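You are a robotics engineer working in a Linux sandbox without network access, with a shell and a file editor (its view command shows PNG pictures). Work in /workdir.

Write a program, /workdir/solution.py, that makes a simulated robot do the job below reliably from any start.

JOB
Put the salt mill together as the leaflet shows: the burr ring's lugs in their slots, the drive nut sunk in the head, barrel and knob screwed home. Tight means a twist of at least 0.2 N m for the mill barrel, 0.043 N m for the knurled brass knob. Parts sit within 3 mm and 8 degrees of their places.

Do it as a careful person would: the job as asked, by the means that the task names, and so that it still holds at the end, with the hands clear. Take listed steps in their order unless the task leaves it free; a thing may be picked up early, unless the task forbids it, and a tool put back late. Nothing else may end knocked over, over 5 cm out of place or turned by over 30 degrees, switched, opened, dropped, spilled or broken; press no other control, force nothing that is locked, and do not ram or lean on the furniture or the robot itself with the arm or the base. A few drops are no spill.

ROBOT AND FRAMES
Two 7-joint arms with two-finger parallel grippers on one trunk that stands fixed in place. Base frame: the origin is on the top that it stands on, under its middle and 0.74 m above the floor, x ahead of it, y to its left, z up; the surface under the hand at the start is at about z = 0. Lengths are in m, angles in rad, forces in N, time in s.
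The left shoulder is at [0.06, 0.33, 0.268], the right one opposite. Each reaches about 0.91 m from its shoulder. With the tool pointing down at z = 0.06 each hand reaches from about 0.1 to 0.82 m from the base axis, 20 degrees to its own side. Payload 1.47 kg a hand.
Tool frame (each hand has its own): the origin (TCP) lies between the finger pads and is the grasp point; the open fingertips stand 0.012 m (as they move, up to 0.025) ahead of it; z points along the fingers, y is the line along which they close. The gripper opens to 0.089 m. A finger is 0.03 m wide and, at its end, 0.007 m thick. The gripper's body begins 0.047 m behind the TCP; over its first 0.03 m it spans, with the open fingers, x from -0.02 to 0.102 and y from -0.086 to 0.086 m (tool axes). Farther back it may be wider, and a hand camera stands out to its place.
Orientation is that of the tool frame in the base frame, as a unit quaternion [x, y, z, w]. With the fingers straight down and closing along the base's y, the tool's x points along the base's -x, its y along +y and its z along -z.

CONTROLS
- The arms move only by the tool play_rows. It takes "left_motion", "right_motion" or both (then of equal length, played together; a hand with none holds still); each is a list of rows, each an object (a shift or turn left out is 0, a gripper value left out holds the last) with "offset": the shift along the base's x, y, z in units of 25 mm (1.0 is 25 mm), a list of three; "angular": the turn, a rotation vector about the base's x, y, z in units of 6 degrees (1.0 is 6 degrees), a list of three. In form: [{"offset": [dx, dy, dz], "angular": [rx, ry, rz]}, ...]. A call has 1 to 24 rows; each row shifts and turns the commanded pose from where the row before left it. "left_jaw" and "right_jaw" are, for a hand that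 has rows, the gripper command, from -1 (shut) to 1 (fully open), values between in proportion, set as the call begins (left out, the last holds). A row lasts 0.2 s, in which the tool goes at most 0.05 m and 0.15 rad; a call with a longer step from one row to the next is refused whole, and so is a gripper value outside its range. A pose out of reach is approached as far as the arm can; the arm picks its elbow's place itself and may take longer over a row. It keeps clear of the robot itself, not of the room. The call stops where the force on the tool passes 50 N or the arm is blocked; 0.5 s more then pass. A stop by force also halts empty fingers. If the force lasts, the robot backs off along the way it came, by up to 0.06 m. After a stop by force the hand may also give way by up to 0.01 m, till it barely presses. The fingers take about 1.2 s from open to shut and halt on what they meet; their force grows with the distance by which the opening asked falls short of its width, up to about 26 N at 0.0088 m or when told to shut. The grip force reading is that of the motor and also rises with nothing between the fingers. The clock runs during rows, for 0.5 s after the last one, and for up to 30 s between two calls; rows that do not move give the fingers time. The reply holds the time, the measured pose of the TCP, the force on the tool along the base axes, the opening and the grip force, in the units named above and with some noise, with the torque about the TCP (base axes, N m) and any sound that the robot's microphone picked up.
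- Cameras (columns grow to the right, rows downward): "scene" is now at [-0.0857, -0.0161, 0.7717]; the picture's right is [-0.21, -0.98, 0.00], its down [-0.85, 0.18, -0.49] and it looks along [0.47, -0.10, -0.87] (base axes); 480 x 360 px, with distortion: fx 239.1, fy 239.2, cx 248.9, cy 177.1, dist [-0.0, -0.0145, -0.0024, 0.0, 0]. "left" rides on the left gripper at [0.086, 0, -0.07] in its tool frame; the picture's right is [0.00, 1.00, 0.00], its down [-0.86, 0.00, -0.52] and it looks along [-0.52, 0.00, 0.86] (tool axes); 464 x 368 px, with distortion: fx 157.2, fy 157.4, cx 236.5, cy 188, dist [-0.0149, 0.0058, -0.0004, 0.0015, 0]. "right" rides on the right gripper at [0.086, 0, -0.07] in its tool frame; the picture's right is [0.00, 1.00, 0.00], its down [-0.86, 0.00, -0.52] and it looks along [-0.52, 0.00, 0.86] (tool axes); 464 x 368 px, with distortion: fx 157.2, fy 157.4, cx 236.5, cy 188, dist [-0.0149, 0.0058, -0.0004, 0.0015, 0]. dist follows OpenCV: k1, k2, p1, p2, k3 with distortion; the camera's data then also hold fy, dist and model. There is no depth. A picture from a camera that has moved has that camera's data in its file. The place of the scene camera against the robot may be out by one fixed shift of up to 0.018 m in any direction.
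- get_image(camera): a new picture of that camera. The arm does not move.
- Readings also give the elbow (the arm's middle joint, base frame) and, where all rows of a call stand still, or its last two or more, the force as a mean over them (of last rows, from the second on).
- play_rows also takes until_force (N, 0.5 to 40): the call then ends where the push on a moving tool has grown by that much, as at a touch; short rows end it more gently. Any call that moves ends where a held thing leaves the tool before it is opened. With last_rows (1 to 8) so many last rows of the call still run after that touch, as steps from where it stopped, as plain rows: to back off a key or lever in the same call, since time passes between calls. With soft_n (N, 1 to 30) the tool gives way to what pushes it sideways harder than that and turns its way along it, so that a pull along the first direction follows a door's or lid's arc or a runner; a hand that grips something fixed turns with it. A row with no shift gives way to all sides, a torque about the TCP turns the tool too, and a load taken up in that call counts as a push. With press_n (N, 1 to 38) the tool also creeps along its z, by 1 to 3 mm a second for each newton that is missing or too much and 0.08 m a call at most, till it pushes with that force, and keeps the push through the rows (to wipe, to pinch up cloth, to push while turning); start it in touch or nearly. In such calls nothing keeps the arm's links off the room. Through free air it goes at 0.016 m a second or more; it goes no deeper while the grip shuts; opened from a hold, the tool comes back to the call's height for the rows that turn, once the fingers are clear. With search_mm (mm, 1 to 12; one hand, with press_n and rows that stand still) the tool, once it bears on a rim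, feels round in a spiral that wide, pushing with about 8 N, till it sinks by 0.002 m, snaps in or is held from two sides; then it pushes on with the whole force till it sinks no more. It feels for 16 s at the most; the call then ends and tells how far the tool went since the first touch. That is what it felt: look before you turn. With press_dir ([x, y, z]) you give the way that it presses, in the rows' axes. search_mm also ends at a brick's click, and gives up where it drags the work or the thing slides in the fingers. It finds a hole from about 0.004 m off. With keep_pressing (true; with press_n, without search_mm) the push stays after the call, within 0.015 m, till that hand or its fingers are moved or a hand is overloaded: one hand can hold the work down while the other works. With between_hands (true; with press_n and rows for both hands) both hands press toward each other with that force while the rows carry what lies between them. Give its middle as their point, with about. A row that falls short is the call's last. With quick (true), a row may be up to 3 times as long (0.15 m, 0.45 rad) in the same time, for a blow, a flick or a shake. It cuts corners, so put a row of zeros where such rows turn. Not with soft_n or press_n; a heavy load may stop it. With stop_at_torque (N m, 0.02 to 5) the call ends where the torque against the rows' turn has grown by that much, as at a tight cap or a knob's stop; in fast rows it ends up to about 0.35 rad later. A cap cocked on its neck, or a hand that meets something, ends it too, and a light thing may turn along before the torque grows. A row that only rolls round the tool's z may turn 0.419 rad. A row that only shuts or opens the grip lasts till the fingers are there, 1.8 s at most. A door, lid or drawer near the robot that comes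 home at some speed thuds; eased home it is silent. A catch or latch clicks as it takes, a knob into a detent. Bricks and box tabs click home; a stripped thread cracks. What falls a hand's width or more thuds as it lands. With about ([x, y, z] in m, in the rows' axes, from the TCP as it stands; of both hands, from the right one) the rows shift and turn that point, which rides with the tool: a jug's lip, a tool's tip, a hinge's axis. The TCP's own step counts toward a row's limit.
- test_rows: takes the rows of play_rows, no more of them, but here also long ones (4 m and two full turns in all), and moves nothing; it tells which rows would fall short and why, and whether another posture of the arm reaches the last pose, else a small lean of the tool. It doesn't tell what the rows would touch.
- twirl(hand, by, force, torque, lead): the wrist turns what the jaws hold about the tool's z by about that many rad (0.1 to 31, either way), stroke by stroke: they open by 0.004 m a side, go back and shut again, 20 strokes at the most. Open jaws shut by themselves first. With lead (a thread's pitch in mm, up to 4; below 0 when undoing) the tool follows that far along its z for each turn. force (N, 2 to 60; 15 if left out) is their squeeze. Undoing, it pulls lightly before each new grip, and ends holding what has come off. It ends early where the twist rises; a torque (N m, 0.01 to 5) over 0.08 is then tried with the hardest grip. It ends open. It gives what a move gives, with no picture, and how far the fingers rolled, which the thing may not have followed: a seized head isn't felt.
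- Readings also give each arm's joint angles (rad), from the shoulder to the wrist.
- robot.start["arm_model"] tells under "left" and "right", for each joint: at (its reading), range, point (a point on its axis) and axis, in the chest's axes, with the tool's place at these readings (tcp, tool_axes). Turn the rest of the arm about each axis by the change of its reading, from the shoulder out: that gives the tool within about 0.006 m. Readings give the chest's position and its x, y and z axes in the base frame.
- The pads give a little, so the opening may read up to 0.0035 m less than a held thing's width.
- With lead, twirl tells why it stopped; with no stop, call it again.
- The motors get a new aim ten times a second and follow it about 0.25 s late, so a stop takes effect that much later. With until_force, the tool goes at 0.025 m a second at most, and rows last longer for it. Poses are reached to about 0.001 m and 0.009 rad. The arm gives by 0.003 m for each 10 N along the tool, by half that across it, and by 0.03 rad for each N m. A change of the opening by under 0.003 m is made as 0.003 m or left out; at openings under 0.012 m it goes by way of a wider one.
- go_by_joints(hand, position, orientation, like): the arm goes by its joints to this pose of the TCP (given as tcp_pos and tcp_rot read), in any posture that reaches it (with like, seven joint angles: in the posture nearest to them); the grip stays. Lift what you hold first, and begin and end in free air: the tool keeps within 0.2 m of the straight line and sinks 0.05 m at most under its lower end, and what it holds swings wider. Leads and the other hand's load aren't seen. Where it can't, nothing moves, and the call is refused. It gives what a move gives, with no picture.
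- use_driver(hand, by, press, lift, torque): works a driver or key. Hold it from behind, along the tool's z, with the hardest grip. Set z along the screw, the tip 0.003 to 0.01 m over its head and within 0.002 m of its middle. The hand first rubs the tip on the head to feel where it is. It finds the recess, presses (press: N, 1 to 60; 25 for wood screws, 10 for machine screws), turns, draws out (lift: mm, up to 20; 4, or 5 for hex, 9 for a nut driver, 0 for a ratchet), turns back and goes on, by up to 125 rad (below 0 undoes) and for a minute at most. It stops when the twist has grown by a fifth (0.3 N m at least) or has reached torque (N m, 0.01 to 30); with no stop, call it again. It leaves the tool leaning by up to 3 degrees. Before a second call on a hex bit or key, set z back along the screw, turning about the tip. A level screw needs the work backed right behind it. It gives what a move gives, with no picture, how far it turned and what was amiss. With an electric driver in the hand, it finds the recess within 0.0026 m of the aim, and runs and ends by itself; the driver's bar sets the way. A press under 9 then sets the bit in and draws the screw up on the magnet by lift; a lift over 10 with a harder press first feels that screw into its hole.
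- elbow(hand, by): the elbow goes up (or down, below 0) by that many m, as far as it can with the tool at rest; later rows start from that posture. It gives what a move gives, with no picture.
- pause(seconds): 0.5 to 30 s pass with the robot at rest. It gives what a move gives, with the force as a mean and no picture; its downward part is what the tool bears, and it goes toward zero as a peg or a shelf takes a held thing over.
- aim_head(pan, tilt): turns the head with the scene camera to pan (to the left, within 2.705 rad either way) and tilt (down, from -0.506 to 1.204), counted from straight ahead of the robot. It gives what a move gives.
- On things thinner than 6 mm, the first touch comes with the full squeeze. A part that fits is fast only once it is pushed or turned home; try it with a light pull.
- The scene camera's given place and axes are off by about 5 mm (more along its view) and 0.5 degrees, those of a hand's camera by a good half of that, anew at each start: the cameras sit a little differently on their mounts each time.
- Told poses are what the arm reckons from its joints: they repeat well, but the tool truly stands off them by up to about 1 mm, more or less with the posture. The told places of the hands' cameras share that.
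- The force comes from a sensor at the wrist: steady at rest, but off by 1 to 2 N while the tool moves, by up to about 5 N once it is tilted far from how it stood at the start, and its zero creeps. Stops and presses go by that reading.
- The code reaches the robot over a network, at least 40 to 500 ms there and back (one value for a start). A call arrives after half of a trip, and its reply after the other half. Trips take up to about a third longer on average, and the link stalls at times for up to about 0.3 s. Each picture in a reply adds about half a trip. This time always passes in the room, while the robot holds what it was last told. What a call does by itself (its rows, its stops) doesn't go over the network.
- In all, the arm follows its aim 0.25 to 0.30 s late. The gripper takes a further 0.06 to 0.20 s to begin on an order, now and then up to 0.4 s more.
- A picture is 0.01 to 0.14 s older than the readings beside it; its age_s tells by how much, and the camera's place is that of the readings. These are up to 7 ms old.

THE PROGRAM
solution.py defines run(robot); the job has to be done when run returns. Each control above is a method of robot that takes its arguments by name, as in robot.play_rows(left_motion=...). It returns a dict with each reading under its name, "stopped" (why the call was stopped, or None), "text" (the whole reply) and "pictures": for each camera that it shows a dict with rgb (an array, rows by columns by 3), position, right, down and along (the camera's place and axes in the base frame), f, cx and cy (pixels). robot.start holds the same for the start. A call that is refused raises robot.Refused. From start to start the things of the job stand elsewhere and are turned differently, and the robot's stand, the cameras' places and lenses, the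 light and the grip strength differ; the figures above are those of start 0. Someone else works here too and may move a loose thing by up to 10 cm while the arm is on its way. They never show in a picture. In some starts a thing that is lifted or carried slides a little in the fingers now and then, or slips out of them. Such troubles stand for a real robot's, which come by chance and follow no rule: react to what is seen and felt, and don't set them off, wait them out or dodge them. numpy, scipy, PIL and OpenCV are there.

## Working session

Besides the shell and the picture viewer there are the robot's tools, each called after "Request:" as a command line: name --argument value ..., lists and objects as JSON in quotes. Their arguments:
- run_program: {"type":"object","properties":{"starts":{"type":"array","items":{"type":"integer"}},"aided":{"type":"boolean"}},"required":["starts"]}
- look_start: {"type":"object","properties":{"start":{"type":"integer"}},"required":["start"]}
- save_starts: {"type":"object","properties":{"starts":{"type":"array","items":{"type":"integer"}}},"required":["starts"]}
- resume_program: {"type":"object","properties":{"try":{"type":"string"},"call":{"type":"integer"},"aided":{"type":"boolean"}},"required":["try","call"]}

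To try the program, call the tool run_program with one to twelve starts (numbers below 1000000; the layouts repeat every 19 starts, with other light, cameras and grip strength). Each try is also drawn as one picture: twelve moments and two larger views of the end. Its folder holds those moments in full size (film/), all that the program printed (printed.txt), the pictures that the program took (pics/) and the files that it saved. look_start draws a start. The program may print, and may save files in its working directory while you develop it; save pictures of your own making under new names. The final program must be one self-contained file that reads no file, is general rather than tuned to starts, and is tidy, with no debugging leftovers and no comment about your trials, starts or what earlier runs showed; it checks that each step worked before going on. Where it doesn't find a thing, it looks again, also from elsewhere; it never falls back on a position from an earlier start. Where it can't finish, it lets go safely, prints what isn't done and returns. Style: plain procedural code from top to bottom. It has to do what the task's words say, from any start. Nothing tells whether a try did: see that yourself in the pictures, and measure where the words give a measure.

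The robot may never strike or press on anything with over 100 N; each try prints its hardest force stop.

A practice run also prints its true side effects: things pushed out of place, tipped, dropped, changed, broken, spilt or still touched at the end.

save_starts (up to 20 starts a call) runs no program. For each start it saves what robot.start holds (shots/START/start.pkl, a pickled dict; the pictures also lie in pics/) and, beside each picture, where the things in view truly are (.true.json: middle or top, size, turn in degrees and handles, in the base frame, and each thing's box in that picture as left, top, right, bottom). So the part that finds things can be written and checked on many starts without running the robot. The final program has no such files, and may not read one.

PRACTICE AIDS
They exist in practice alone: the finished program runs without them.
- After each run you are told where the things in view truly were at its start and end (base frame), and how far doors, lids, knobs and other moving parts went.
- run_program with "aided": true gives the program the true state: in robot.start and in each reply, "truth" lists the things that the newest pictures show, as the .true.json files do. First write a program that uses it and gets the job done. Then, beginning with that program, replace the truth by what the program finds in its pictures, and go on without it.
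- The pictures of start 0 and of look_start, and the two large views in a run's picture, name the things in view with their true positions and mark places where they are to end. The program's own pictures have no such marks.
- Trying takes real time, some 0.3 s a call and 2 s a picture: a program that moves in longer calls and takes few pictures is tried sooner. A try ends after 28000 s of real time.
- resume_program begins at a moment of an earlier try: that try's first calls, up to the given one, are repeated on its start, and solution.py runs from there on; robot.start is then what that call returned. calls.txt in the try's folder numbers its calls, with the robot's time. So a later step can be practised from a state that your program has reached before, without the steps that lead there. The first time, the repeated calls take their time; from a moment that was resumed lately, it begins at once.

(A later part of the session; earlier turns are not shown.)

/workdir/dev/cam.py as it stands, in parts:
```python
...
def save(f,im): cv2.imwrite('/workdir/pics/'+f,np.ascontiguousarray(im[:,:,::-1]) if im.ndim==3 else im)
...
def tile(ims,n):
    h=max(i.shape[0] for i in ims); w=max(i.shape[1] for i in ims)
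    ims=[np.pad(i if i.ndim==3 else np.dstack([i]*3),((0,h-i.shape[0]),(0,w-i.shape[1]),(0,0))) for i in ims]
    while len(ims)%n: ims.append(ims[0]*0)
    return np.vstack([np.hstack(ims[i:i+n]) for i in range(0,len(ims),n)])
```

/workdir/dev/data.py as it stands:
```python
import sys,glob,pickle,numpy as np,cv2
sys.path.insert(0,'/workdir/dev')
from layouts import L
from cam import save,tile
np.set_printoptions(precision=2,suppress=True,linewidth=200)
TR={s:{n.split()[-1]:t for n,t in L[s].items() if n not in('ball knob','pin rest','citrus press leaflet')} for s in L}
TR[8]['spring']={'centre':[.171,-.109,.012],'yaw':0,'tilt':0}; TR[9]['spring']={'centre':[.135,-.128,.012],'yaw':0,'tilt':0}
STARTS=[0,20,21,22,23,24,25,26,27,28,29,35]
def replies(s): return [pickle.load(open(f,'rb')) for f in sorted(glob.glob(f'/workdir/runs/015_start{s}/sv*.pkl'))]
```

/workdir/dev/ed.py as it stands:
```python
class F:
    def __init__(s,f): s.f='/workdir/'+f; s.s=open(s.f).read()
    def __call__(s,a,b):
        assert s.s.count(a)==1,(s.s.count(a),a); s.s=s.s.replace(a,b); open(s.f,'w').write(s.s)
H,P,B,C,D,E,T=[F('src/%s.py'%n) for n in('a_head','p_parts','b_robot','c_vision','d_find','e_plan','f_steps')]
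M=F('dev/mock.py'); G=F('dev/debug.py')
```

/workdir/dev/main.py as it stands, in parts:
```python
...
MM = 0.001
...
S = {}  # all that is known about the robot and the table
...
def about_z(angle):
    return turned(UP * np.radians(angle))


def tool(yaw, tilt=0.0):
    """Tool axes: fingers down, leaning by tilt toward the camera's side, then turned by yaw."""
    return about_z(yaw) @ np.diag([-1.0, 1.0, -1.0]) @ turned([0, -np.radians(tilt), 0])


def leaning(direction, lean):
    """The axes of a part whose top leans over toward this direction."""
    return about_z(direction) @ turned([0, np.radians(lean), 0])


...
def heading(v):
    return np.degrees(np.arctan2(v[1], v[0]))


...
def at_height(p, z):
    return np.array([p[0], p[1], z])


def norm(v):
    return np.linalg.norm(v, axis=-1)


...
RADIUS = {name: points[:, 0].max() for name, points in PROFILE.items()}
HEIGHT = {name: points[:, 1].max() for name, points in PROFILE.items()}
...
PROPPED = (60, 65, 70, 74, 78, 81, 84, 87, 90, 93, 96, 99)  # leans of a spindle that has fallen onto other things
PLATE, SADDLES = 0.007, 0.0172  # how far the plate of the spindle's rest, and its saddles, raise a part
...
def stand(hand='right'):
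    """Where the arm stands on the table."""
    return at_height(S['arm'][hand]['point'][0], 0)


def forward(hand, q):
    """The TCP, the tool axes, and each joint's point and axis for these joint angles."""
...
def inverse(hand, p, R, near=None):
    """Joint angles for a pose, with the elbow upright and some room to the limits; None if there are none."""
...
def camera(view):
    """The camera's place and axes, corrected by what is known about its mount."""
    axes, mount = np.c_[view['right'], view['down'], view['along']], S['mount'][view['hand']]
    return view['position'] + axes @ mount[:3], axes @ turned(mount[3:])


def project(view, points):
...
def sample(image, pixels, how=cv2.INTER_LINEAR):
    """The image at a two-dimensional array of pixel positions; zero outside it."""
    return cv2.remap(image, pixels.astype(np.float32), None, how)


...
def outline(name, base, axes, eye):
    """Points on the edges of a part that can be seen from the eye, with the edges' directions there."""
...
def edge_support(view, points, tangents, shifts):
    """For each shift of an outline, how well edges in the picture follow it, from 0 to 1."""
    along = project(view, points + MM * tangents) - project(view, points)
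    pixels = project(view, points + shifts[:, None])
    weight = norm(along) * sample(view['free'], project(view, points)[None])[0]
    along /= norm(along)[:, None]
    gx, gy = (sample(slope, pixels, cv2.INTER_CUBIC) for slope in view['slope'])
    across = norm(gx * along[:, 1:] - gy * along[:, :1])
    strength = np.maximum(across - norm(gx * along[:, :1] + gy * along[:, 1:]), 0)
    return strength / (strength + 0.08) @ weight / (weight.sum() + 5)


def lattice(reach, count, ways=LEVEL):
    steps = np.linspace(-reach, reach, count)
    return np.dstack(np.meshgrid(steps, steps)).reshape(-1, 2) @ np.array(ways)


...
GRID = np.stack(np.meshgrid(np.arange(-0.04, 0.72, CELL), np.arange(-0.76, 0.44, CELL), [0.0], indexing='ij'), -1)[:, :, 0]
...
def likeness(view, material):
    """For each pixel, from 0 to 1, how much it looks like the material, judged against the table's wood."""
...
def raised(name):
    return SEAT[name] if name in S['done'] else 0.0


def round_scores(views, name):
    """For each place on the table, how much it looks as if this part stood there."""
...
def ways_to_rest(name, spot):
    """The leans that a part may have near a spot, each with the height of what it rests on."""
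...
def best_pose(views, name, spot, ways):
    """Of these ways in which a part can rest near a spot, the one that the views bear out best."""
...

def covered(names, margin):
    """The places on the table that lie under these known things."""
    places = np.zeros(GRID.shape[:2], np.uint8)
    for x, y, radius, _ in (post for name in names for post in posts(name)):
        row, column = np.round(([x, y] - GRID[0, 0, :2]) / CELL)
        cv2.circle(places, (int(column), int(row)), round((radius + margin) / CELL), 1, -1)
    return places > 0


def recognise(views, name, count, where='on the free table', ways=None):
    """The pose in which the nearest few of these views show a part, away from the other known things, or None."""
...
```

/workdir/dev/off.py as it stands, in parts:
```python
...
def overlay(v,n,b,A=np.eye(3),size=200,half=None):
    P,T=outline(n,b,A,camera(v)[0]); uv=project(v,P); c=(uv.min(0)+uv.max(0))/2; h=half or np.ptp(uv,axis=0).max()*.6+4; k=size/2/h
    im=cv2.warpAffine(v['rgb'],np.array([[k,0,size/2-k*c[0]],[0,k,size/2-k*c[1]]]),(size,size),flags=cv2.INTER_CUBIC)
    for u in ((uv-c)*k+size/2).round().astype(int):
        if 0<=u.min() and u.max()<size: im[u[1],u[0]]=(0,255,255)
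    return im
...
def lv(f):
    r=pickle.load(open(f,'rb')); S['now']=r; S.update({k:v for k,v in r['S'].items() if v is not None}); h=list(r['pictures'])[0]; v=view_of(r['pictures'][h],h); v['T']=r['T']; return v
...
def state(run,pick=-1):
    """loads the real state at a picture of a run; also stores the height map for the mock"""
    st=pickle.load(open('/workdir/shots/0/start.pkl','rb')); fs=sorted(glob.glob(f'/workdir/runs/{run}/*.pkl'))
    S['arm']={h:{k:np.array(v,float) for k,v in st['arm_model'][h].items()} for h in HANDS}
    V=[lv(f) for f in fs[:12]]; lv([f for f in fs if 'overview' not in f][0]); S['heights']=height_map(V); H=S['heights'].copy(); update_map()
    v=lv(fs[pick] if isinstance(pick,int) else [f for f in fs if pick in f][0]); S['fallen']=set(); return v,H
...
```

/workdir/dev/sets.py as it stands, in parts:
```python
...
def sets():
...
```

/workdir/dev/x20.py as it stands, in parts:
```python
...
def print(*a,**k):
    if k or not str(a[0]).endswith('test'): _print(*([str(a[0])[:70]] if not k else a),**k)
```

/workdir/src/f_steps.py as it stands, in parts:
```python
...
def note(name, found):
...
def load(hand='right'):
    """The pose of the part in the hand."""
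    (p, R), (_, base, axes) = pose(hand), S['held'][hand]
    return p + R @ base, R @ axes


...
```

```bash
cd /workdir && cat > /tmp/e1.py <<'EOF'
exec(open('/workdir/dev/ed.py').read())
C('''    """For each shift of an outline, how well edges in the picture follow it, from 0 to 1."""
    along = project(view, points + MM * tangents) - project(view, points)
    pixels = project(view, points + shifts[:, None])
''','''    """For each shift of an outline, whole or point by point, how well edges in the picture follow it, from 0 to 1."""
    along = project(view, points + MM * tangents) - project(view, points)
    pixels = project(view, points + shifts.reshape(len(shifts), -1, 3))
''')
C("along /= norm(along)[:, None]","along /= norm(along)[:, None] + 1e-9")
D('''def covered(names, margin):''','''def fallen_spindle(views, spot):
    """The pose of a spindle that may lie across anything: its cone is found near the spot, then the way its rod points."""
    def likest(material, shapes):
        pixels = [project(view, shapes) for view in views]
        alike = sum(sample(likeness(view, material) * view['free'], at) for view, at in zip(views, pixels))
        return (alike / (0.5 + sum(sample(view['free'], at) for view, at in zip(views, pixels)))).mean(1).argmax()

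    cones = np.vstack([at_height(spot, z) + lattice(0.016, 17) for z in np.arange(0.008, 0.046, 0.002)])
    cone = cones[likest('white', cones[:, None] + 0.008 * np.vstack([np.eye(3), -np.eye(3)]))]
    ways = np.array([leaning(0, lean)[:, 2] for lean in np.arange(0, 112, 1.5)])
    ways = np.vstack([ways @ about_z(a) for a in np.arange(0, 360, 1.5)])
    way = ways[likest('steel', cone + ways[:, None] * np.linspace(0.03, 0.15, 13)[:, None])]
    ends = cone + np.outer([-0.01, HEIGHT['spindle'] - 0.01], way)
    nudges = np.indices([3] * 5).reshape(5, -1).T[:, [[0, 1, 4], [2, 3, 4]]] - 1
    for reach in (4, 3, 2, 2, 1, 1, 0.5, 0):
        way = ends[1] - ends[0]
        axes = leaning(heading(way), heading([way[2], norm(way[:2])]))
        moves, support = reach * MM * nudges @ axes.T, 0
        for view in views:
            points, tangents = outline('spindle', ends[0], axes, camera(view)[0])
            share = (points - ends[0]) @ way / (way @ way)
            support += edge_support(view, points, tangents, np.c_[1 - share, share] @ moves) / len(views)
        ends += moves[support.argmax()]
    return support.max(), (ends[0], axes)


def covered(names, margin):''')
EOF
python /tmp/e1.py; cat > /tmp/t1.py <<'EOF'
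exec(open('/workdir/dev/off.py').read())
np.set_printoptions(precision=1,suppress=True)
c,o=pickle.load(open('/workdir/dev/sets.pkl','rb')); seen={}; ims=[]
for n,fs,t in c:
    if n!='spindle': continue
    key=(fs[0].split('/')[3],fs[0][-10:],t['tilt']); seen[key]=seen.get(key,0)+1
    if seen[key]>2: continue
    V=[lv(f) for f in fs]; t0=time.time()
    spot=at_height(V[0]['position'],0); sc=round_scores(V,'spindle')*(norm(GRID-spot)<.04); spot=GRID.reshape(-1,3)[sc.argmax()]
    su,(b,A)=fallen_spindle(V,spot); cen=b+A[:,2]*.0815
    print(fs[0][14:40],'sc %.2f su %.2f'%(sc.max(),su),(cen-t['centre'])@A*1000,'lean %.1f/%d dir %.1f/%d'%(np.degrees(np.arccos(A[2,2])),t['tilt'],heading(A[:,2]),t['yaw']),'%.1fs'%(time.time()-t0))
    if seen[key]==1: ims.append(overlay(V[0],'spindle',b,A,size=200))
save('v.png',tile(ims,6))
EOF
python /tmp/t1.py
```

```text
019_start8/0150_1_search_m sc 0.00 su 0.08 [ -8.4 158.7  74.9] lean 72.8/90 dir -4.0/-75 0.8s
020_start38/0174_1_search_ sc 0.30 su 0.63 [-2.4 -0.1  0.7] lean 104.8/104 dir -146.8/-143 0.8s
020_start38/0237_1_look_cl sc 0.41 su 0.62 [-1.6 -0.1  1.1] lean 105.0/104 dir -146.8/-143 0.9s
020_start38/0297_1_look_cl sc 0.45 su 0.65 [-1.8 -0.4  2. ] lean 91.9/93 dir -120.5/-135 0.8s
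020_start39/0161_1_look_cl sc 0.55 su 0.16 [  5.4 -72.8  68.2] lean 98.8/89 dir 45.3/-172 0.8s
020_start39/0222_1_look_cl sc 0.43 su 0.18 [ -1.9 -71.3  72.3] lean 115.7/89 dir 43.4/-172 0.9s
020_start41/0093_1_look_cl sc 0.38 su 0.66 [-2.3 -0.3 -1. ] lean 89.8/90 dir 89.8/-90 0.9s
020_start41/0209_1_search_ sc 0.45 su 0.68 [-0.9  0.1  0.2] lean 103.0/103 dir 75.5/166 0.9s
020_start43/0181_1_look_cl sc 0.51 su 0.70 [-1.9  0.7  0.8] lean 89.2/90 dir 93.0/108 0.9s
020_start44/0176_1_search_ sc 0.31 su 0.69 [-0.5 -0.3 -1.5] lean 105.3/104 dir 118.1/-69 0.9s
020_start44/0235_1_look_cl sc 0.37 su 0.70 [-0.3 -0.3 -1. ] lean 104.8/104 dir 118.1/-69 0.8s
020_start44/0278_1_look_cl sc 0.19 su 0.68 [-1.9 -0.  -0.9] lean 103.4/104 dir 118.1/-69 0.8s
020_start44/0366_1_search_ sc 0.35 su 0.70 [-0.7 -0.3 -1.5] lean 105.1/104 dir 118.1/-69 0.8s
020_start46/0161_1_look_cl sc 0.53 su 0.70 [-0.8  0.2  0.4] lean 89.1/90 dir 52.0/17 0.8s
020_start46/0224_1_look_cl sc 0.55 su 0.71 [-0.8  0.   0.9] lean 89.1/90 dir 52.1/17 0.8s
020_start47/0175_1_search_ sc 0.32 su 0.59 [-0.9  0.1  1. ] lean 42.9/44 dir -108.6/76 0.8s
020_start47/0234_1_look_cl sc 0.33 su 0.59 [-0.9  0.3  0.9] lean 43.1/44 dir -109.6/74 0.8s
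020_start47/0322_1_search_ sc 0.35 su 0.59 [-0.4  0.2  0.2] lean 43.3/44 dir -109.7/74 0.8s
020_start47/0381_1_look_cl sc 0.30 su 0.58 [-0.8  0.3  0.4] lean 43.3/44 dir -109.8/74 0.8s
020_start49/0151_1_search_ sc 0.41 su 0.69 [-0.6  0.9 -0.7] lean 103.8/104 dir 19.9/-155 0.8s
020_start52/0178_1_search_ sc 0.21 su 0.68 [ 0.4 -0.1  0.4] lean 100.2/100 dir 150.4/-22 0.8s
020_start52/0239_1_look_cl sc 0.21 su 0.68 [ 0.2 -0.1  0.4] lean 100.1/100 dir 150.4/-22 0.8s
020_start52/0302_1_look_cl sc 0.15 su 0.68 [-1.6 -0.3 -0. ] lean 99.4/100 dir 150.2/-22 0.8s
020_start52/0496_1_search_ sc 0.21 su 0.68 [-0.6 -0.3 -0.1] lean 100.2/100 dir 150.5/-22 0.8s
020_start52/0944_1_look_cl sc 0.60 su 0.65 [-2.3 -0.7 -0.4] lean 92.7/93 dir -45.0/61 0.8s
020_start52/0987_1_look_cl sc 0.63 su 0.65 [-1.8 -0.5 -0.3] lean 92.7/93 dir -44.8/61 0.8s
020_start53/0165_1_look_cl sc 0.50 su 0.65 [-1.8 -0.1 -0.5] lean 89.8/90 dir 102.0/12 0.8s
020_start54/0175_1_search_ sc 0.57 su 0.70 [-0.  -1.  -0.2] lean 93.6/93 dir 57.4/-138 0.8s
020_start54/0257_1_look_cl sc 0.00 su 0.09 [-119.9   94.   309. ] lean 112.9/93 dir 59.4/-138 0.8s
020_start54/0300_1_look_cl sc 0.00 su 0.09 [-99.2  70.9 306.8] lean 110.6/93 dir 66.8/-138 0.7s
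```

View /workdir/pics/v.png

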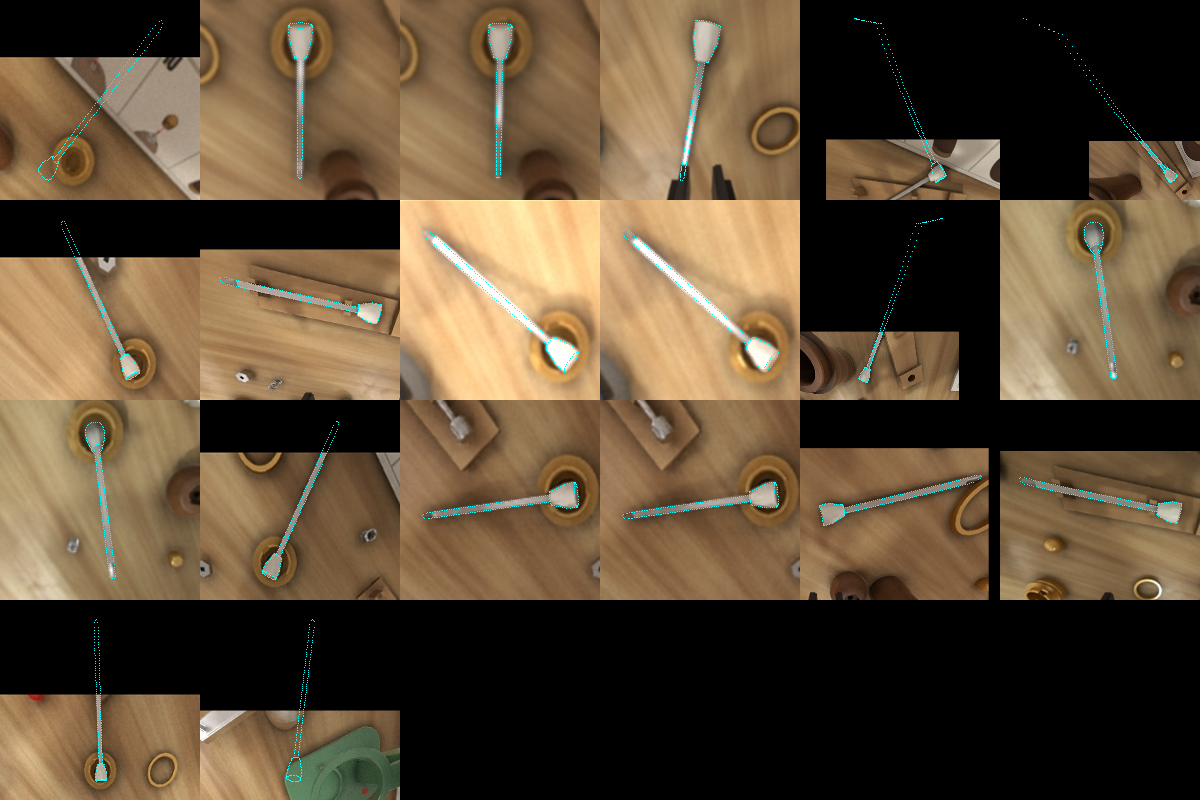

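```bash
cd /workdir && cat > /tmp/e2.py <<'EOF'
exec(open('/workdir/dev/ed.py').read())
D('''    def likest(material, shapes):
        pixels = [project(view, shapes) for view in views]
        alike = sum(sample(likeness(view, material) * view['free'], at) for view, at in zip(views, pixels))
        return (alike / (0.5 + sum(sample(view['free'], at) for view, at in zip(views, pixels)))).mean(1).argmax()
''','''    def likest(material, width, shapes):
        alike, seen = 0, 0.5
        for view in views:
            broad = np.ones([round(width * view['f'] / norm(spot - view['position']))] * 2)
            pixels = project(view, shapes)
            alike += sample(cv2.morphologyEx(likeness(view, material), cv2.MORPH_TOPHAT, broad) * view['free'], pixels)
            seen += sample(view['free'], pixels)
        return (alike / seen).mean(1).argmax()
''')
D("likest('white', cones","likest('white', 0.035, cones")
D("likest('steel', cone +","likest('steel', 0.014, cone +")
D('''    if name == 'spindle' and name in S['fallen']:
        return [(lean, z) for z in (0, PLATE, SADDLES) for lean in PROPPED if np.radians(lean - 94) * HEIGHT[name] < z]
''','')
P("PROPPED = (60, 65, 70, 74, 78, 81, 84, 87, 90, 93, 96, 99)  # leans of a spindle that has fallen onto other things\n","")
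D('''    scores[covered(set(S['at']) - {own, 'rest'}, 3 * MM)] = 0
''','''    may_bear_it = {own, 'rest', RADIUS[name] < 0.02 and 'band', name == 'spindle' and 'mill'}
    scores[covered(set(S['at']) - may_bear_it, 3 * MM)] = 0
''')
D('''            support, placed = best_pose(near[:count], name, spot, ways or ways_to_rest(name, spot))
''','''            if name == 'spindle' and name in S['fallen']:
                support, placed = fallen_spindle(near[:5], spot)
            else:
                support, placed = best_pose(near[:count], name, spot, ways or ways_to_rest(name, spot))
''')
EOF
python /tmp/e2.py; cat > /tmp/t2.py <<'EOF'
exec(open('/workdir/dev/off.py').read())
np.set_printoptions(precision=1,suppress=True)
c,o=pickle.load(open('/workdir/dev/sets.pkl','rb')); seen={}; ims=[]
C=[]
def dbg(k,*a):
    if k=='cand': C.append('sc %.2f su %.2f'%(a[2],a[3]))
for n,fs,t in o+[x for x in c if 'start39' in x[1][0]]:
    if n!='spindle': continue
    key=(fs[0].split('/')[3],fs[0][-10:],t['tilt']); seen[key]=seen.get(key,0)+1
    if seen[key]>1: continue
    state(key[0]); V=[lv(f) for f in fs]; t0=time.time(); S['fallen']={'spindle'}
    f=recognise(V,'spindle',3) if len(V)==12 else recognise(V,'spindle',5,'at its place')
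    if f: b,A=f; cen=b+A[:,2]*.0815
    print(fs[0][14:40],f and ((cen-t['centre'])@A*1000,'lean %.1f/%d'%(np.degrees(np.arccos(A[2,2])),t['tilt'])),'%.1fs'%(time.time()-t0),C); C.clear()
EOF
python /tmp/t2.py
```

```text
019_start1/0324_1_overview (array([-2.2, -0.2,  0.5]), 'lean 93.0/93') 0.9s ['sc 0.44 su 0.54']
019_start8/0095_1_overview (array([-1.8,  0.2,  0.2]), 'lean 89.5/90') 1.0s ['sc 0.41 su 0.57']
020_start38/0125_1_overvie (array([-2.8, -0.3,  1.1]), 'lean 103.7/104') 1.0s ['sc 0.22 su 0.56']
020_start39/0120_1_overvie (array([-1.6,  0.2,  0.2]), 'lean 89.4/89') 1.0s ['sc 0.49 su 0.55']
020_start41/0162_1_overvie (array([-1.9,  0.3,  0.3]), 'lean 103.0/103') 1.0s ['sc 0.20 su 0.64']
020_start43/0140_1_overvie (array([-1.4,  0.8,  0.1]), 'lean 89.6/90') 1.0s ['sc 0.38 su 0.65']
020_start44/0129_1_overvie (array([ 0.2, -0.3, -0.6]), 'lean 104.9/104') 1.0s ['sc 0.31 su 0.60']
020_start46/0120_1_overvie (array([-1.9,  0.5, -0.2]), 'lean 89.2/90') 1.0s ['sc 0.40 su 0.62']
020_start47/0128_1_overvie (array([-0.7, -0.1,  2.3]), 'lean 43.8/44') 0.9s ['sc 0.16 su 0.48']
020_start49/0102_1_overvie (array([-1.8,  1.4, -1.2]), 'lean 103.9/104') 1.0s ['sc 0.18 su 0.63']
020_start52/0131_1_overvie (array([-0.8, -0.3,  0.5]), 'lean 99.4/100') 0.9s ['sc 0.18 su 0.62']
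020_start53/0124_1_overvie (array([-2.2, -0.3, -0.8]), 'lean 90.2/90') 1.0s ['sc 0.33 su 0.61']
020_start54/0128_1_overvie (array([-0.8, -1.1, -0.5]), 'lean 93.7/93') 1.0s ['sc 0.21 su 0.66']
020_start39/0161_1_look_cl (array([-0.5, -0.3,  1.2]), 'lean 89.3/89') 0.8s ['sc 0.80 su 0.65']
```

```bash
cd /workdir && cat > /tmp/e3.py <<'EOF'
exec(open('/workdir/dev/ed.py').read())
D('''def round_scores(views, name):
    """For each place on the table, how much it looks as if this part stood there."""''','''def round_scores(views, name, floor):
    """For each place on the table, how much it looks as if this part stood there at this height."""''')
D("z * MM + raised(name)) for z","z * MM + floor) for z")
D('''    scores, own = round_scores(views, name), 'mill' if name in S['done'] else name
''','''    astray = name == 'spindle' and name in S['fallen']
    scores = np.max([round_scores(views, name, z) for z in ([-0.007, 0.007, 0.021] if astray else [raised(name)])], 0)
    own = 'mill' if name in S['done'] else name
''')
D('''            if name == 'spindle' and name in S['fallen']:
                support''','''            if astray:
                support''')
EOF
python /tmp/e3.py; python /tmp/t2.py | cut -c1-26,80-; cat > dev/t9.py <<'EOF'
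exec(open('/workdir/dev/off.py').read())
np.set_printoptions(precision=1,suppress=True)
c,o=pickle.load(open('/workdir/dev/sets.pkl','rb')); seen={}; ims=[]
C=[]
def dbg(k,*a):
    if k=='cand': C.append('%.2f*%.2f@%.0f'%(a[2],a[3],norm((a[1]-t['centre'])[:2])*1000))
for n,fs,t in (o if sys.argv[1]=='o' else c):
    if n=='spindle' or 'search_mill' in fs[0] or len(sys.argv)>2 and n not in sys.argv[2:] and not any(x in fs[0] for x in sys.argv[2:]): continue
    key=(fs[0].split('/')[3],n,t['tilt'],tuple(t['centre']))
    if key in seen: continue
    seen[key]=1
    state(key[0]); V=[lv(f) for f in fs]; t0=time.time(); S['fallen']={n}
    if n in S['done']: continue
    f=recognise(V,n,3) if len(V)==12 else recognise(V,n,5,'at its place')
    if f: b,A=f; cen=b+A[:,2]*HEIGHT[n]/2
    print(fs[0][14:30],n,np.array(t['centre'])*1000,t['tilt'],*((cen-t['centre'])*1000).round(1) if f else ['NONE'],'lean %.0f'%np.degrees(np.arccos(A[2,2])) if f else '','%.0fs'%(time.time()-t0),*C); C.clear()
EOF
OMP_NUM_THREADS=1 python dev/t9.py o > /tmp/o.txt & OMP_NUM_THREADS=1 python dev/t9.py c > /tmp/c.txt; wait; cat /tmp/o.txt; echo; cat /tmp/c.txt
```

```text
019_start1/0324_1_overviewc 0.39 su 0.58', 'sc 0.20 su 0.24']
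019_start8/0095_1_overviewc 0.39 su 0.57']
020_start38/0125_1_overvie'sc 0.58 su 0.56']
020_start39/0120_1_overviec 0.55 su 0.55']
020_start41/0162_1_overvie'sc 0.52 su 0.64']
020_start43/0140_1_overviec 0.49 su 0.65']
020_start44/0129_1_overvie'sc 0.47 su 0.60']
020_start46/0120_1_overviec 0.41 su 0.62']
020_start47/0128_1_overviec 0.18 su 0.48']
020_start49/0102_1_overvie'sc 0.57 su 0.63']
020_start52/0131_1_overviesc 0.36 su 0.62']
020_start53/0124_1_overviec 0.40 su 0.61']
020_start54/0128_1_overviec 0.57 su 0.66']
020_start39/0161_1_look_clc 0.82 su 0.65']
018_start20/0169 spring [ 282. -135.    6.] 90 1.7 0.3 0.0 lean 90 1s 0.52*0.24@1
018_start20/0491 band [274. -22.   4.] 0 0.3 1.3 0.0 lean 0 2s 0.59*0.48@2
018_start20/0619 band [274. -21.   4.] 0 0.7 0.7 0.0 lean 0 2s 0.65*0.51@2
018_start20/0730 bush [ 333. -110.    9.] 0 0.2 0.4 0.0 lean 0 2s 0.79*0.48@1
018_start21/0193 spring [421. 120.   6.] 90 -1.3 -0.3 0.0 lean 90 2s 0.51*0.27@1
018_start22/0349 bush [ 206. -124.    9.] 0 0.2 -0.3 0.0 lean 0 2s 0.71*0.47@0
018_start26/0661 bush [244. -96.   9.] 0 0.5 -0.6 0.0 lean 0 2s 0.79*0.51@0
018_start30/0348 bush [ 379. -146.    9.] 0 1.0 0.8 0.0 lean 0 2s 0.77*0.49@1
019_start12/0194 ring [185.  66.  17.] 90 0.4 -1.3 -0.7 lean 90 1s 0.59*0.65@2
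019_start12/0933 nut [490.  27.  10.] 90 -0.7 -1.3 -0.0 lean 90 1s 0.59*0.50@4
019_start17/0134 foot [351.  67.  15.] 0 0.7 0.7 0.0 lean 0 3s 0.67*0.43@1 0.16*0.12@237
019_start17/0383 barrel [ 342. -290.   49.] 0 -0.4 -0.3 -0.5 lean 0 2s 0.48*0.49@0
019_start17/0490 barrel [ 366. -182.   49.] 0 -0.3 -0.3 -0.5 lean 0 2s 0.54*0.47@0
019_start17/0594 barrel [ 365. -182.   49.] 0 0.0 -0.4 -0.5 lean 0 2s 0.55*0.47@1
019_start17/0931 nut [330. -86.   7.] 0 0.3 -0.3 0.0 lean 0 1s 0.87*0.54@0
019_start3/0607_ knob [503.   6.  10.] 132 -0.3 0.4 0.9 lean 132 2s 0.71*0.44@2
019_start7/0594_ head [256.   9.  19.] 0 0.4 0.3 -0.5 lean 0 1s 0.57*0.34@1
020_start38/0427 spring [348. -34.   6.] 90 NONE  1s 0.44*0.19@4
020_start42/0076 foot [411. -33.  15.] 180 -0.3 0.6 0.0 lean 180 2s 0.68*0.59@1
020_start42/0177 foot [386.  57.  15.] 0 -1.4 -0.1 0.0 lean 0 1s 0.59*0.46@4
020_start42/0462 ring [ 485. -163.   19.] 160 2.3 -2.3 -5.0 lean 0 1s 0.35*0.50@1
020_start43/0335 ring [200. -40.  36.] 0 NONE  1s
020_start43/0675 ring [ 329. -239.   16.] 90 -0.3 1.0 0.3 lean 90 1s 0.75*0.58@1
020_start43/1111 nut [ 250. -162.   10.] 90 -0.7 0.3 0.0 lean 90 1s 0.65*0.52@0
020_start46/1082 barrel [ 245. -982. -712.] 92 NONE  1s
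020_start53/0272 spring [ 422. -354.   12.] 0 2.0 0.7 0.0 lean 0 1s 0.70*0.45@0
020_start53/0426 ring [ 324. -140.   17.] 90 0.3 -1.0 -0.7 lean 90 1s 0.78*0.56@0
020_start53/0712 barrel [ 51. -75.  28.] 92 -0.0 -0.1 0.5 lean 92 3s 0.54*0.39@27 0.31*0.43@27

018_start20/0210 spring [ 282. -135.    6.] 90 0.0 -0.3 0.0 lean 90 2s 0.85*0.20@1
018_start20/0324 spring [200.  72.  20.] 180 0.6 0.4 -8.0 lean 0 2s 0.83*0.57@2
018_start20/0660 band [274. -21.   4.] 0 1.0 0.3 0.0 lean 0 3s 1.12*0.58@2
018_start21/0115 spring [421. 120.   6.] 90 4.1 -4.3 -0.0 lean 90 1s 0.90*0.29@2
019_start12/0235 ring [185.  66.  17.] 90 1.3 -1.0 -0.7 lean 90 2s 0.92*0.64@2
019_start12/0300 ring [249.  30.  16.] 90 1.0 -0.7 0.3 lean 90 1s 0.94*0.58@1
019_start12/0363 ring [239.  40.  14.] 0 0.4 -1.3 0.0 lean 0 1s 1.02*0.65@1
019_start12/0465 ring [240.  41.  14.] 0 0.4 -0.4 0.0 lean 0 1s 1.00*0.65@1
019_start12/0567 ring [240.  42.  14.] 0 0.7 -1.0 0.0 lean 0 1s 1.01*0.66@0
019_start12/0974 nut [490.  27.  10.] 90 -0.3 -0.7 -0.0 lean 90 1s 0.84*0.57@1
019_start17/0076 foot [ 238. -208.   15.] 0 0.7 -0.3 0.0 lean 0 2s 1.10*0.45@0
019_start17/0175 foot [351.  67.  15.] 0 0.7 0.3 0.0 lean 0 2s 1.06*0.47@1
019_start17/0424 barrel [ 342. -290.   49.] 0 -0.3 -0.6 -0.5 lean 0 2s 0.64*0.46@2
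019_start17/0531 barrel [ 366. -182.   49.] 0 0.0 -0.3 -0.5 lean 0 2s 0.62*0.44@2
019_start17/0635 barrel [ 365. -182.   49.] 0 0.3 -0.3 -0.5 lean 0 2s 0.61*0.44@10
019_start17/0972 nut [330. -86.   7.] 0 0.7 0.3 0.0 lean 0 1s 1.12*0.51@0
019_start2/0103_ spring [421. 120.   6.] 90 -0.3 -0.6 0.0 lean 90 2s 0.83*0.31@1
019_start3/0648_ knob [503.   6.  10.] 132 0.4 0.0 0.9 lean 132 2s 1.08*0.53@2
020_start42/0117 foot [411. -33.  15.] 180 -0.3 0.3 0.0 lean 180 2s 1.04*0.60@1
020_start42/0218 foot [386.  57.  15.] 0 0.0 -0.0 0.0 lean 0 2s 1.06*0.50@1
020_start42/0278 foot [ 351. -100.   15.] 0 -0.7 0.0 0.0 lean 0 2s 1.07*0.49@1
020_start42/0503 ring [ 485. -163.   19.] 160 3.3 -0.4 -5.0 lean 0 1s 0.65*0.39@1
020_start42/0808 ring [271. 150.  14.] 180 -0.3 -1.0 0.0 lean 180 1s 0.77*0.66@2
020_start42/0872 ring [257. 142.  20.] 90 -0.6 -1.0 -3.7 lean 90 1s 0.94*0.47@2
020_start42/0998 ring [274. 152.  14.] 180 -0.6 -0.3 0.0 lean 180 1s 0.80*0.66@3
020_start42/1062 ring [256. 149.  17.] 90 -0.7 -1.0 -0.7 lean 90 1s 0.97*0.59@1
020_start43/0498 ring [ 298. -195.   16.] 90 0.1 -0.1 0.3 lean 90 1s 0.83*0.54@2
020_start43/0607 ring [ 329. -200.   16.] 90 0.0 -0.3 0.3 lean 90 1s 0.93*0.59@1
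020_start43/0716 ring [ 329. -239.   16.] 90 0.3 0.7 0.3 lean 90 1s 1.01*0.63@1
020_start43/0805 ring [ 332. -209.   14.] 0 -0.6 -0.0 0.0 lean 0 1s 1.13*0.66@1
020_start43/1150 nut [ 250. -162.   10.] 90 -0.3 0.4 0.0 lean 90 1s 0.90*0.61@0
020_start43/1214 nut [350. -60.   7.] 180 0.0 0.7 0.0 lean 0 1s 1.11*0.55@0
020_start53/0313 spring [ 422. -354.   12.] 0 0.0 -0.3 0.0 lean 0 2s 0.93*0.62@0
020_start53/0467 ring [ 324. -140.   17.] 90 0.3 -0.3 -0.7 lean 90 1s 1.09*0.51@0
020_start53/0529 ring [ 337. -143.   17.] 90 -0.0 -0.4 -0.7 lean 90 1s 1.02*0.54@1
020_start53/0601 ring [ 340. -130.   14.] 0 0.3 0.3 0.0 lean 0 1s 1.11*0.59@0
020_start53/0753 barrel [ 51. -75.  28.] 92 -0.2 -0.4 0.5 lean 92 2s 0.94*0.41@24
020_start53/0861 barrel [ 50. -76.  28.] 92 0.7 0.6 0.5 lean 92 2s 0.94*0.41@25
020_start53/1185 barrel [ 49. -76.  28.] 92 0.9 -0.3 0.5 lean 92 2s 0.94*0.41@26
```

```bash
cd /workdir && cat > /tmp/t3.py <<'EOF'
exec(open('/workdir/dev/off.py').read())
np.set_printoptions(precision=3,suppress=True)
state('020_start42')
for off,yaw in (([0,.27,.36],-90),([0,.35,.36],-90),([0,.35,.45],-90),([0,.42,.36],-90),([.2,.27,.36],-125),([.3,.27,.38],-135),([.25,.3,.38],-130)):
    q=inverse('left',stand('left')+off,tool(yaw)); print(off,q is not None and (q,forward('left',q)[2][[1,3,4]].ravel()))
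c,o=pickle.load(open('/workdir/dev/sets.pkl','rb'))
C=[]
def dbg(k,*a):
    if k=='cand': C.append('%.2f*%.2f=%.2f'%(a[2],a[3],a[3]*a[2]**.6))
for n,fs,t in o:
    if n in('foot','spindle','spring'): continue
    state(fs[0].split('/')[3]); V=[lv(f) for f in fs]; S['fallen']={'spring',n}; note(n,recognise(V,n,3)); C.clear(); S['done'].remove('spring')
    recognise(V,'spring',3); C.append('|'); recognise(V,'spring',3,'anywhere'); print(fs[0][14:30],*C); C.clear()
EOF
python /tmp/t3.py; grep -h -B3 "out of reach" runs/020_*/log.txt | cut -c1-220 | head -20; ls runs/019_start0* runs/019_start3/film
```

```text
[0, 0.27, 0.36] (array([-1.571, -0.698,  0.   ,  2.26 ,  0.   ,  1.579,  0.   ]), array([0.06 , 0.33 , 0.268, 0.06 , 0.182, 0.526, 0.06 , 0.524, 0.606]))
[0, 0.35, 0.36] (array([-1.571, -0.427,  0.   ,  2.076,  0.   ,  1.493,  0.   ]), array([0.06 , 0.33 , 0.268, 0.06 , 0.256, 0.556, 0.06 , 0.604, 0.607]))
[0, 0.35, 0.45] (array([-1.571, -0.347,  0.   ,  1.744,  0.   ,  1.744,  0.   ]), array([0.06 , 0.33 , 0.268, 0.06 , 0.28 , 0.561, 0.06 , 0.604, 0.697]))
[0, 0.42, 0.36] (array([-1.571, -0.194,  0.   ,  1.869,  0.   ,  1.466,  0.   ]), array([0.06 , 0.33 , 0.268, 0.06 , 0.325, 0.565, 0.06 , 0.674, 0.607]))
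[0.2, 0.27, 0.36] (array([-0.933, -0.474,  0.   ,  2.112,  0.   ,  1.503,  0.027]), array([0.06 , 0.33 , 0.268, 0.008, 0.26 , 0.552, 0.215, 0.539, 0.607]))
[0.3, 0.27, 0.38] (array([-0.733, -0.239,  0.   ,  1.855,  0.   ,  1.525,  0.053]), array([0.06 , 0.33 , 0.268, 0.046, 0.318, 0.565, 0.303, 0.549, 0.627]))
[0.25, 0.3, 0.38] (array([-0.876, -0.282,  0.   ,  1.895,  0.   ,  1.529, -0.003]), array([0.06 , 0.33 , 0.268, 0.04 , 0.306, 0.564, 0.261, 0.572, 0.627]))
018_start20/0491 | 0.18*0.43=0.16
018_start20/0619 | 0.21*0.39=0.15
018_start20/0730 | 0.19*0.42=0.15
018_start20/0777 | 0.15*0.43=0.14
018_start20/0824 | 0.17*0.43=0.15
018_start22/0349 0.16*0.18=0.06 | 0.20*0.29=0.11 0.16*0.18=0.06
018_start22/0396 | 0.24*0.31=0.13
018_start22/0443 | 0.21*0.27=0.10
018_start26/0661 |
018_start30/0348 | 0.17*0.39=0.13
018_start30/0403 |
019_start12/0194 | 0.28*0.28=0.13 0.18*0.53=0.19
019_start12/0933 | 0.27*0.29=0.13
019_start17/0383 | 0.16*0.38=0.13
019_start17/0490 | 0.21*0.40=0.16
019_start17/0594 | 0.18*0.40=0.14
019_start17/0931 | 0.15*0.40=0.13
019_start3/0607_ | 0.25*0.30=0.13
019_start7/0594_ |
020_start42/0462 | 0.26*0.40=0.18
020_start43/0335 | 0.22*0.43=0.17
020_start43/0675 | 0.23*0.43=0.18
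020_start43/1111 | 0.25*0.42=0.18
020_start46/1082 | 0.18*0.19=0.07 0.17*0.40=0.14
020_start46/1170 |
020_start53/0426 | 0.21*0.39=0.15 0.20*0.18=0.07
020_start53/0712 | 0.21*0.37=0.15
TROUBLE ['spring'] the ring is no longer where it was
  915 t1114 r free_hands/set_jaws [235.1 136.8  69.6] y11 t38 F -0.4 0.3 -1.1 Mz 0.02 w62.0 q3 -0.3 q7 -1.0  
  917 t1116 r free_hands/rise [235.  136.7 129.2] y11 t38 F -0.4 -0.1 -1.7 Mz 0.05 w62.4 q3 -0.2 q7 -1.2  
  919 t1118 r look_down/approach/travel [235.1 136.4 199.7] y11 t38 F -0.6 0.1 -1.4 Mz 0.04 w62.4 q3 -0.2 q7 -1.3   right hand out of reach, approached as far as the arm can: row 3 (row 3: the arm would meet the other ar
TROUBLE ['spring'] a pose is out of reach
--
TROUBLE ['spring'] the ring is no longer where it was
  1105 t1304 r free_hands/set_jaws [233.7 143.9  69.3] y11 t38 F -0.5 0.1 -1.0 Mz 0.04 w62.4 q3 -0.3 q7 -1.0  
  1107 t1305 r free_hands/rise [233.4 143.5 129.5] y11 t38 F -0.5 0.0 -1.4 Mz 0.06 w62.4 q3 -0.2 q7 -1.2  
  1109 t1307 r look_down/approach/travel [234.  143.8 189. ] y11 t38 F -0.5 0.0 -1.0 Mz 0.04 w62.4 q3 -0.2 q7 -1.3   right hand out of reach, approached as far as the arm can: row 2 (row 2: the arm would meet the other a
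TROUBLE ['spring'] a pose is out of reach
--
  1112 test right hand would fall short: row 1 (row 1: the arm would meet the other arm; short by 0.045 m and 0.0 rad; no clear posture reaches the last pose from here; it does with the tool turned by [0.105, 0.2
  1113 test right hand would fall short: row 1 (row 1: the arm would meet the other arm; short by 0.029 m and 0.0 rad; no clear posture reaches the last pose from here; it does with the tool turned by [0.105, 0.2
  1114 test right hand would fall short: row 1 (row 1: the arm would meet the other arm; short by 0.014 m and 0.0 rad; no clear posture reaches the last pose from here; it does with the tool turned by [0.105, 0.2
  1116 t1310 r look_down/approach/travel [233.8 144.  190.3] y11 t38 F -0.6 0.1 -1.2 Mz 0.04 w76.4 q3 -0.2 q7 -1.3   right hand out of reach, approached as far as the arm can: row 1 (row 1: the arm would meet the other a
TROUBLE ['spring'] a pose is out of reach
runs/019_start3/film:
00_0s.png
01_40s.png
02_98s.png
03_138s.png
04_197s.png
05_276s.png
06_383s.png
07_523s.png
08_719s.png
09_842s.png
10_983s.png
11_1148s.pngls: cannot access 'runs/019_start0*': No such file or directory
```

```bash
cd /workdir && cat > /tmp/t4.py <<'EOF'
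exec(open('/workdir/dev/off.py').read())
L={}
for d in sorted(glob.glob('/workdir/runs/01[789]_*')+glob.glob('/workdir/runs/020_*')):
    f=sorted(glob.glob(d+'/film/*.png'))
    if f: L[int(d.split('start')[1])%19]=f[2]
print(sorted(L)); ims=[cv2.resize(cv2.imread(L[k])[...,::-1],(280,210),interpolation=cv2.INTER_AREA) for k in sorted(L)]
save('v.png',tile(ims,5))
EOF
python /tmp/t4.py
```

```text
[0, 1, 2, 3, 4, 5, 6, 7, 8, 9, 10, 11, 12, 13, 14, 15, 16, 17, 18]
```

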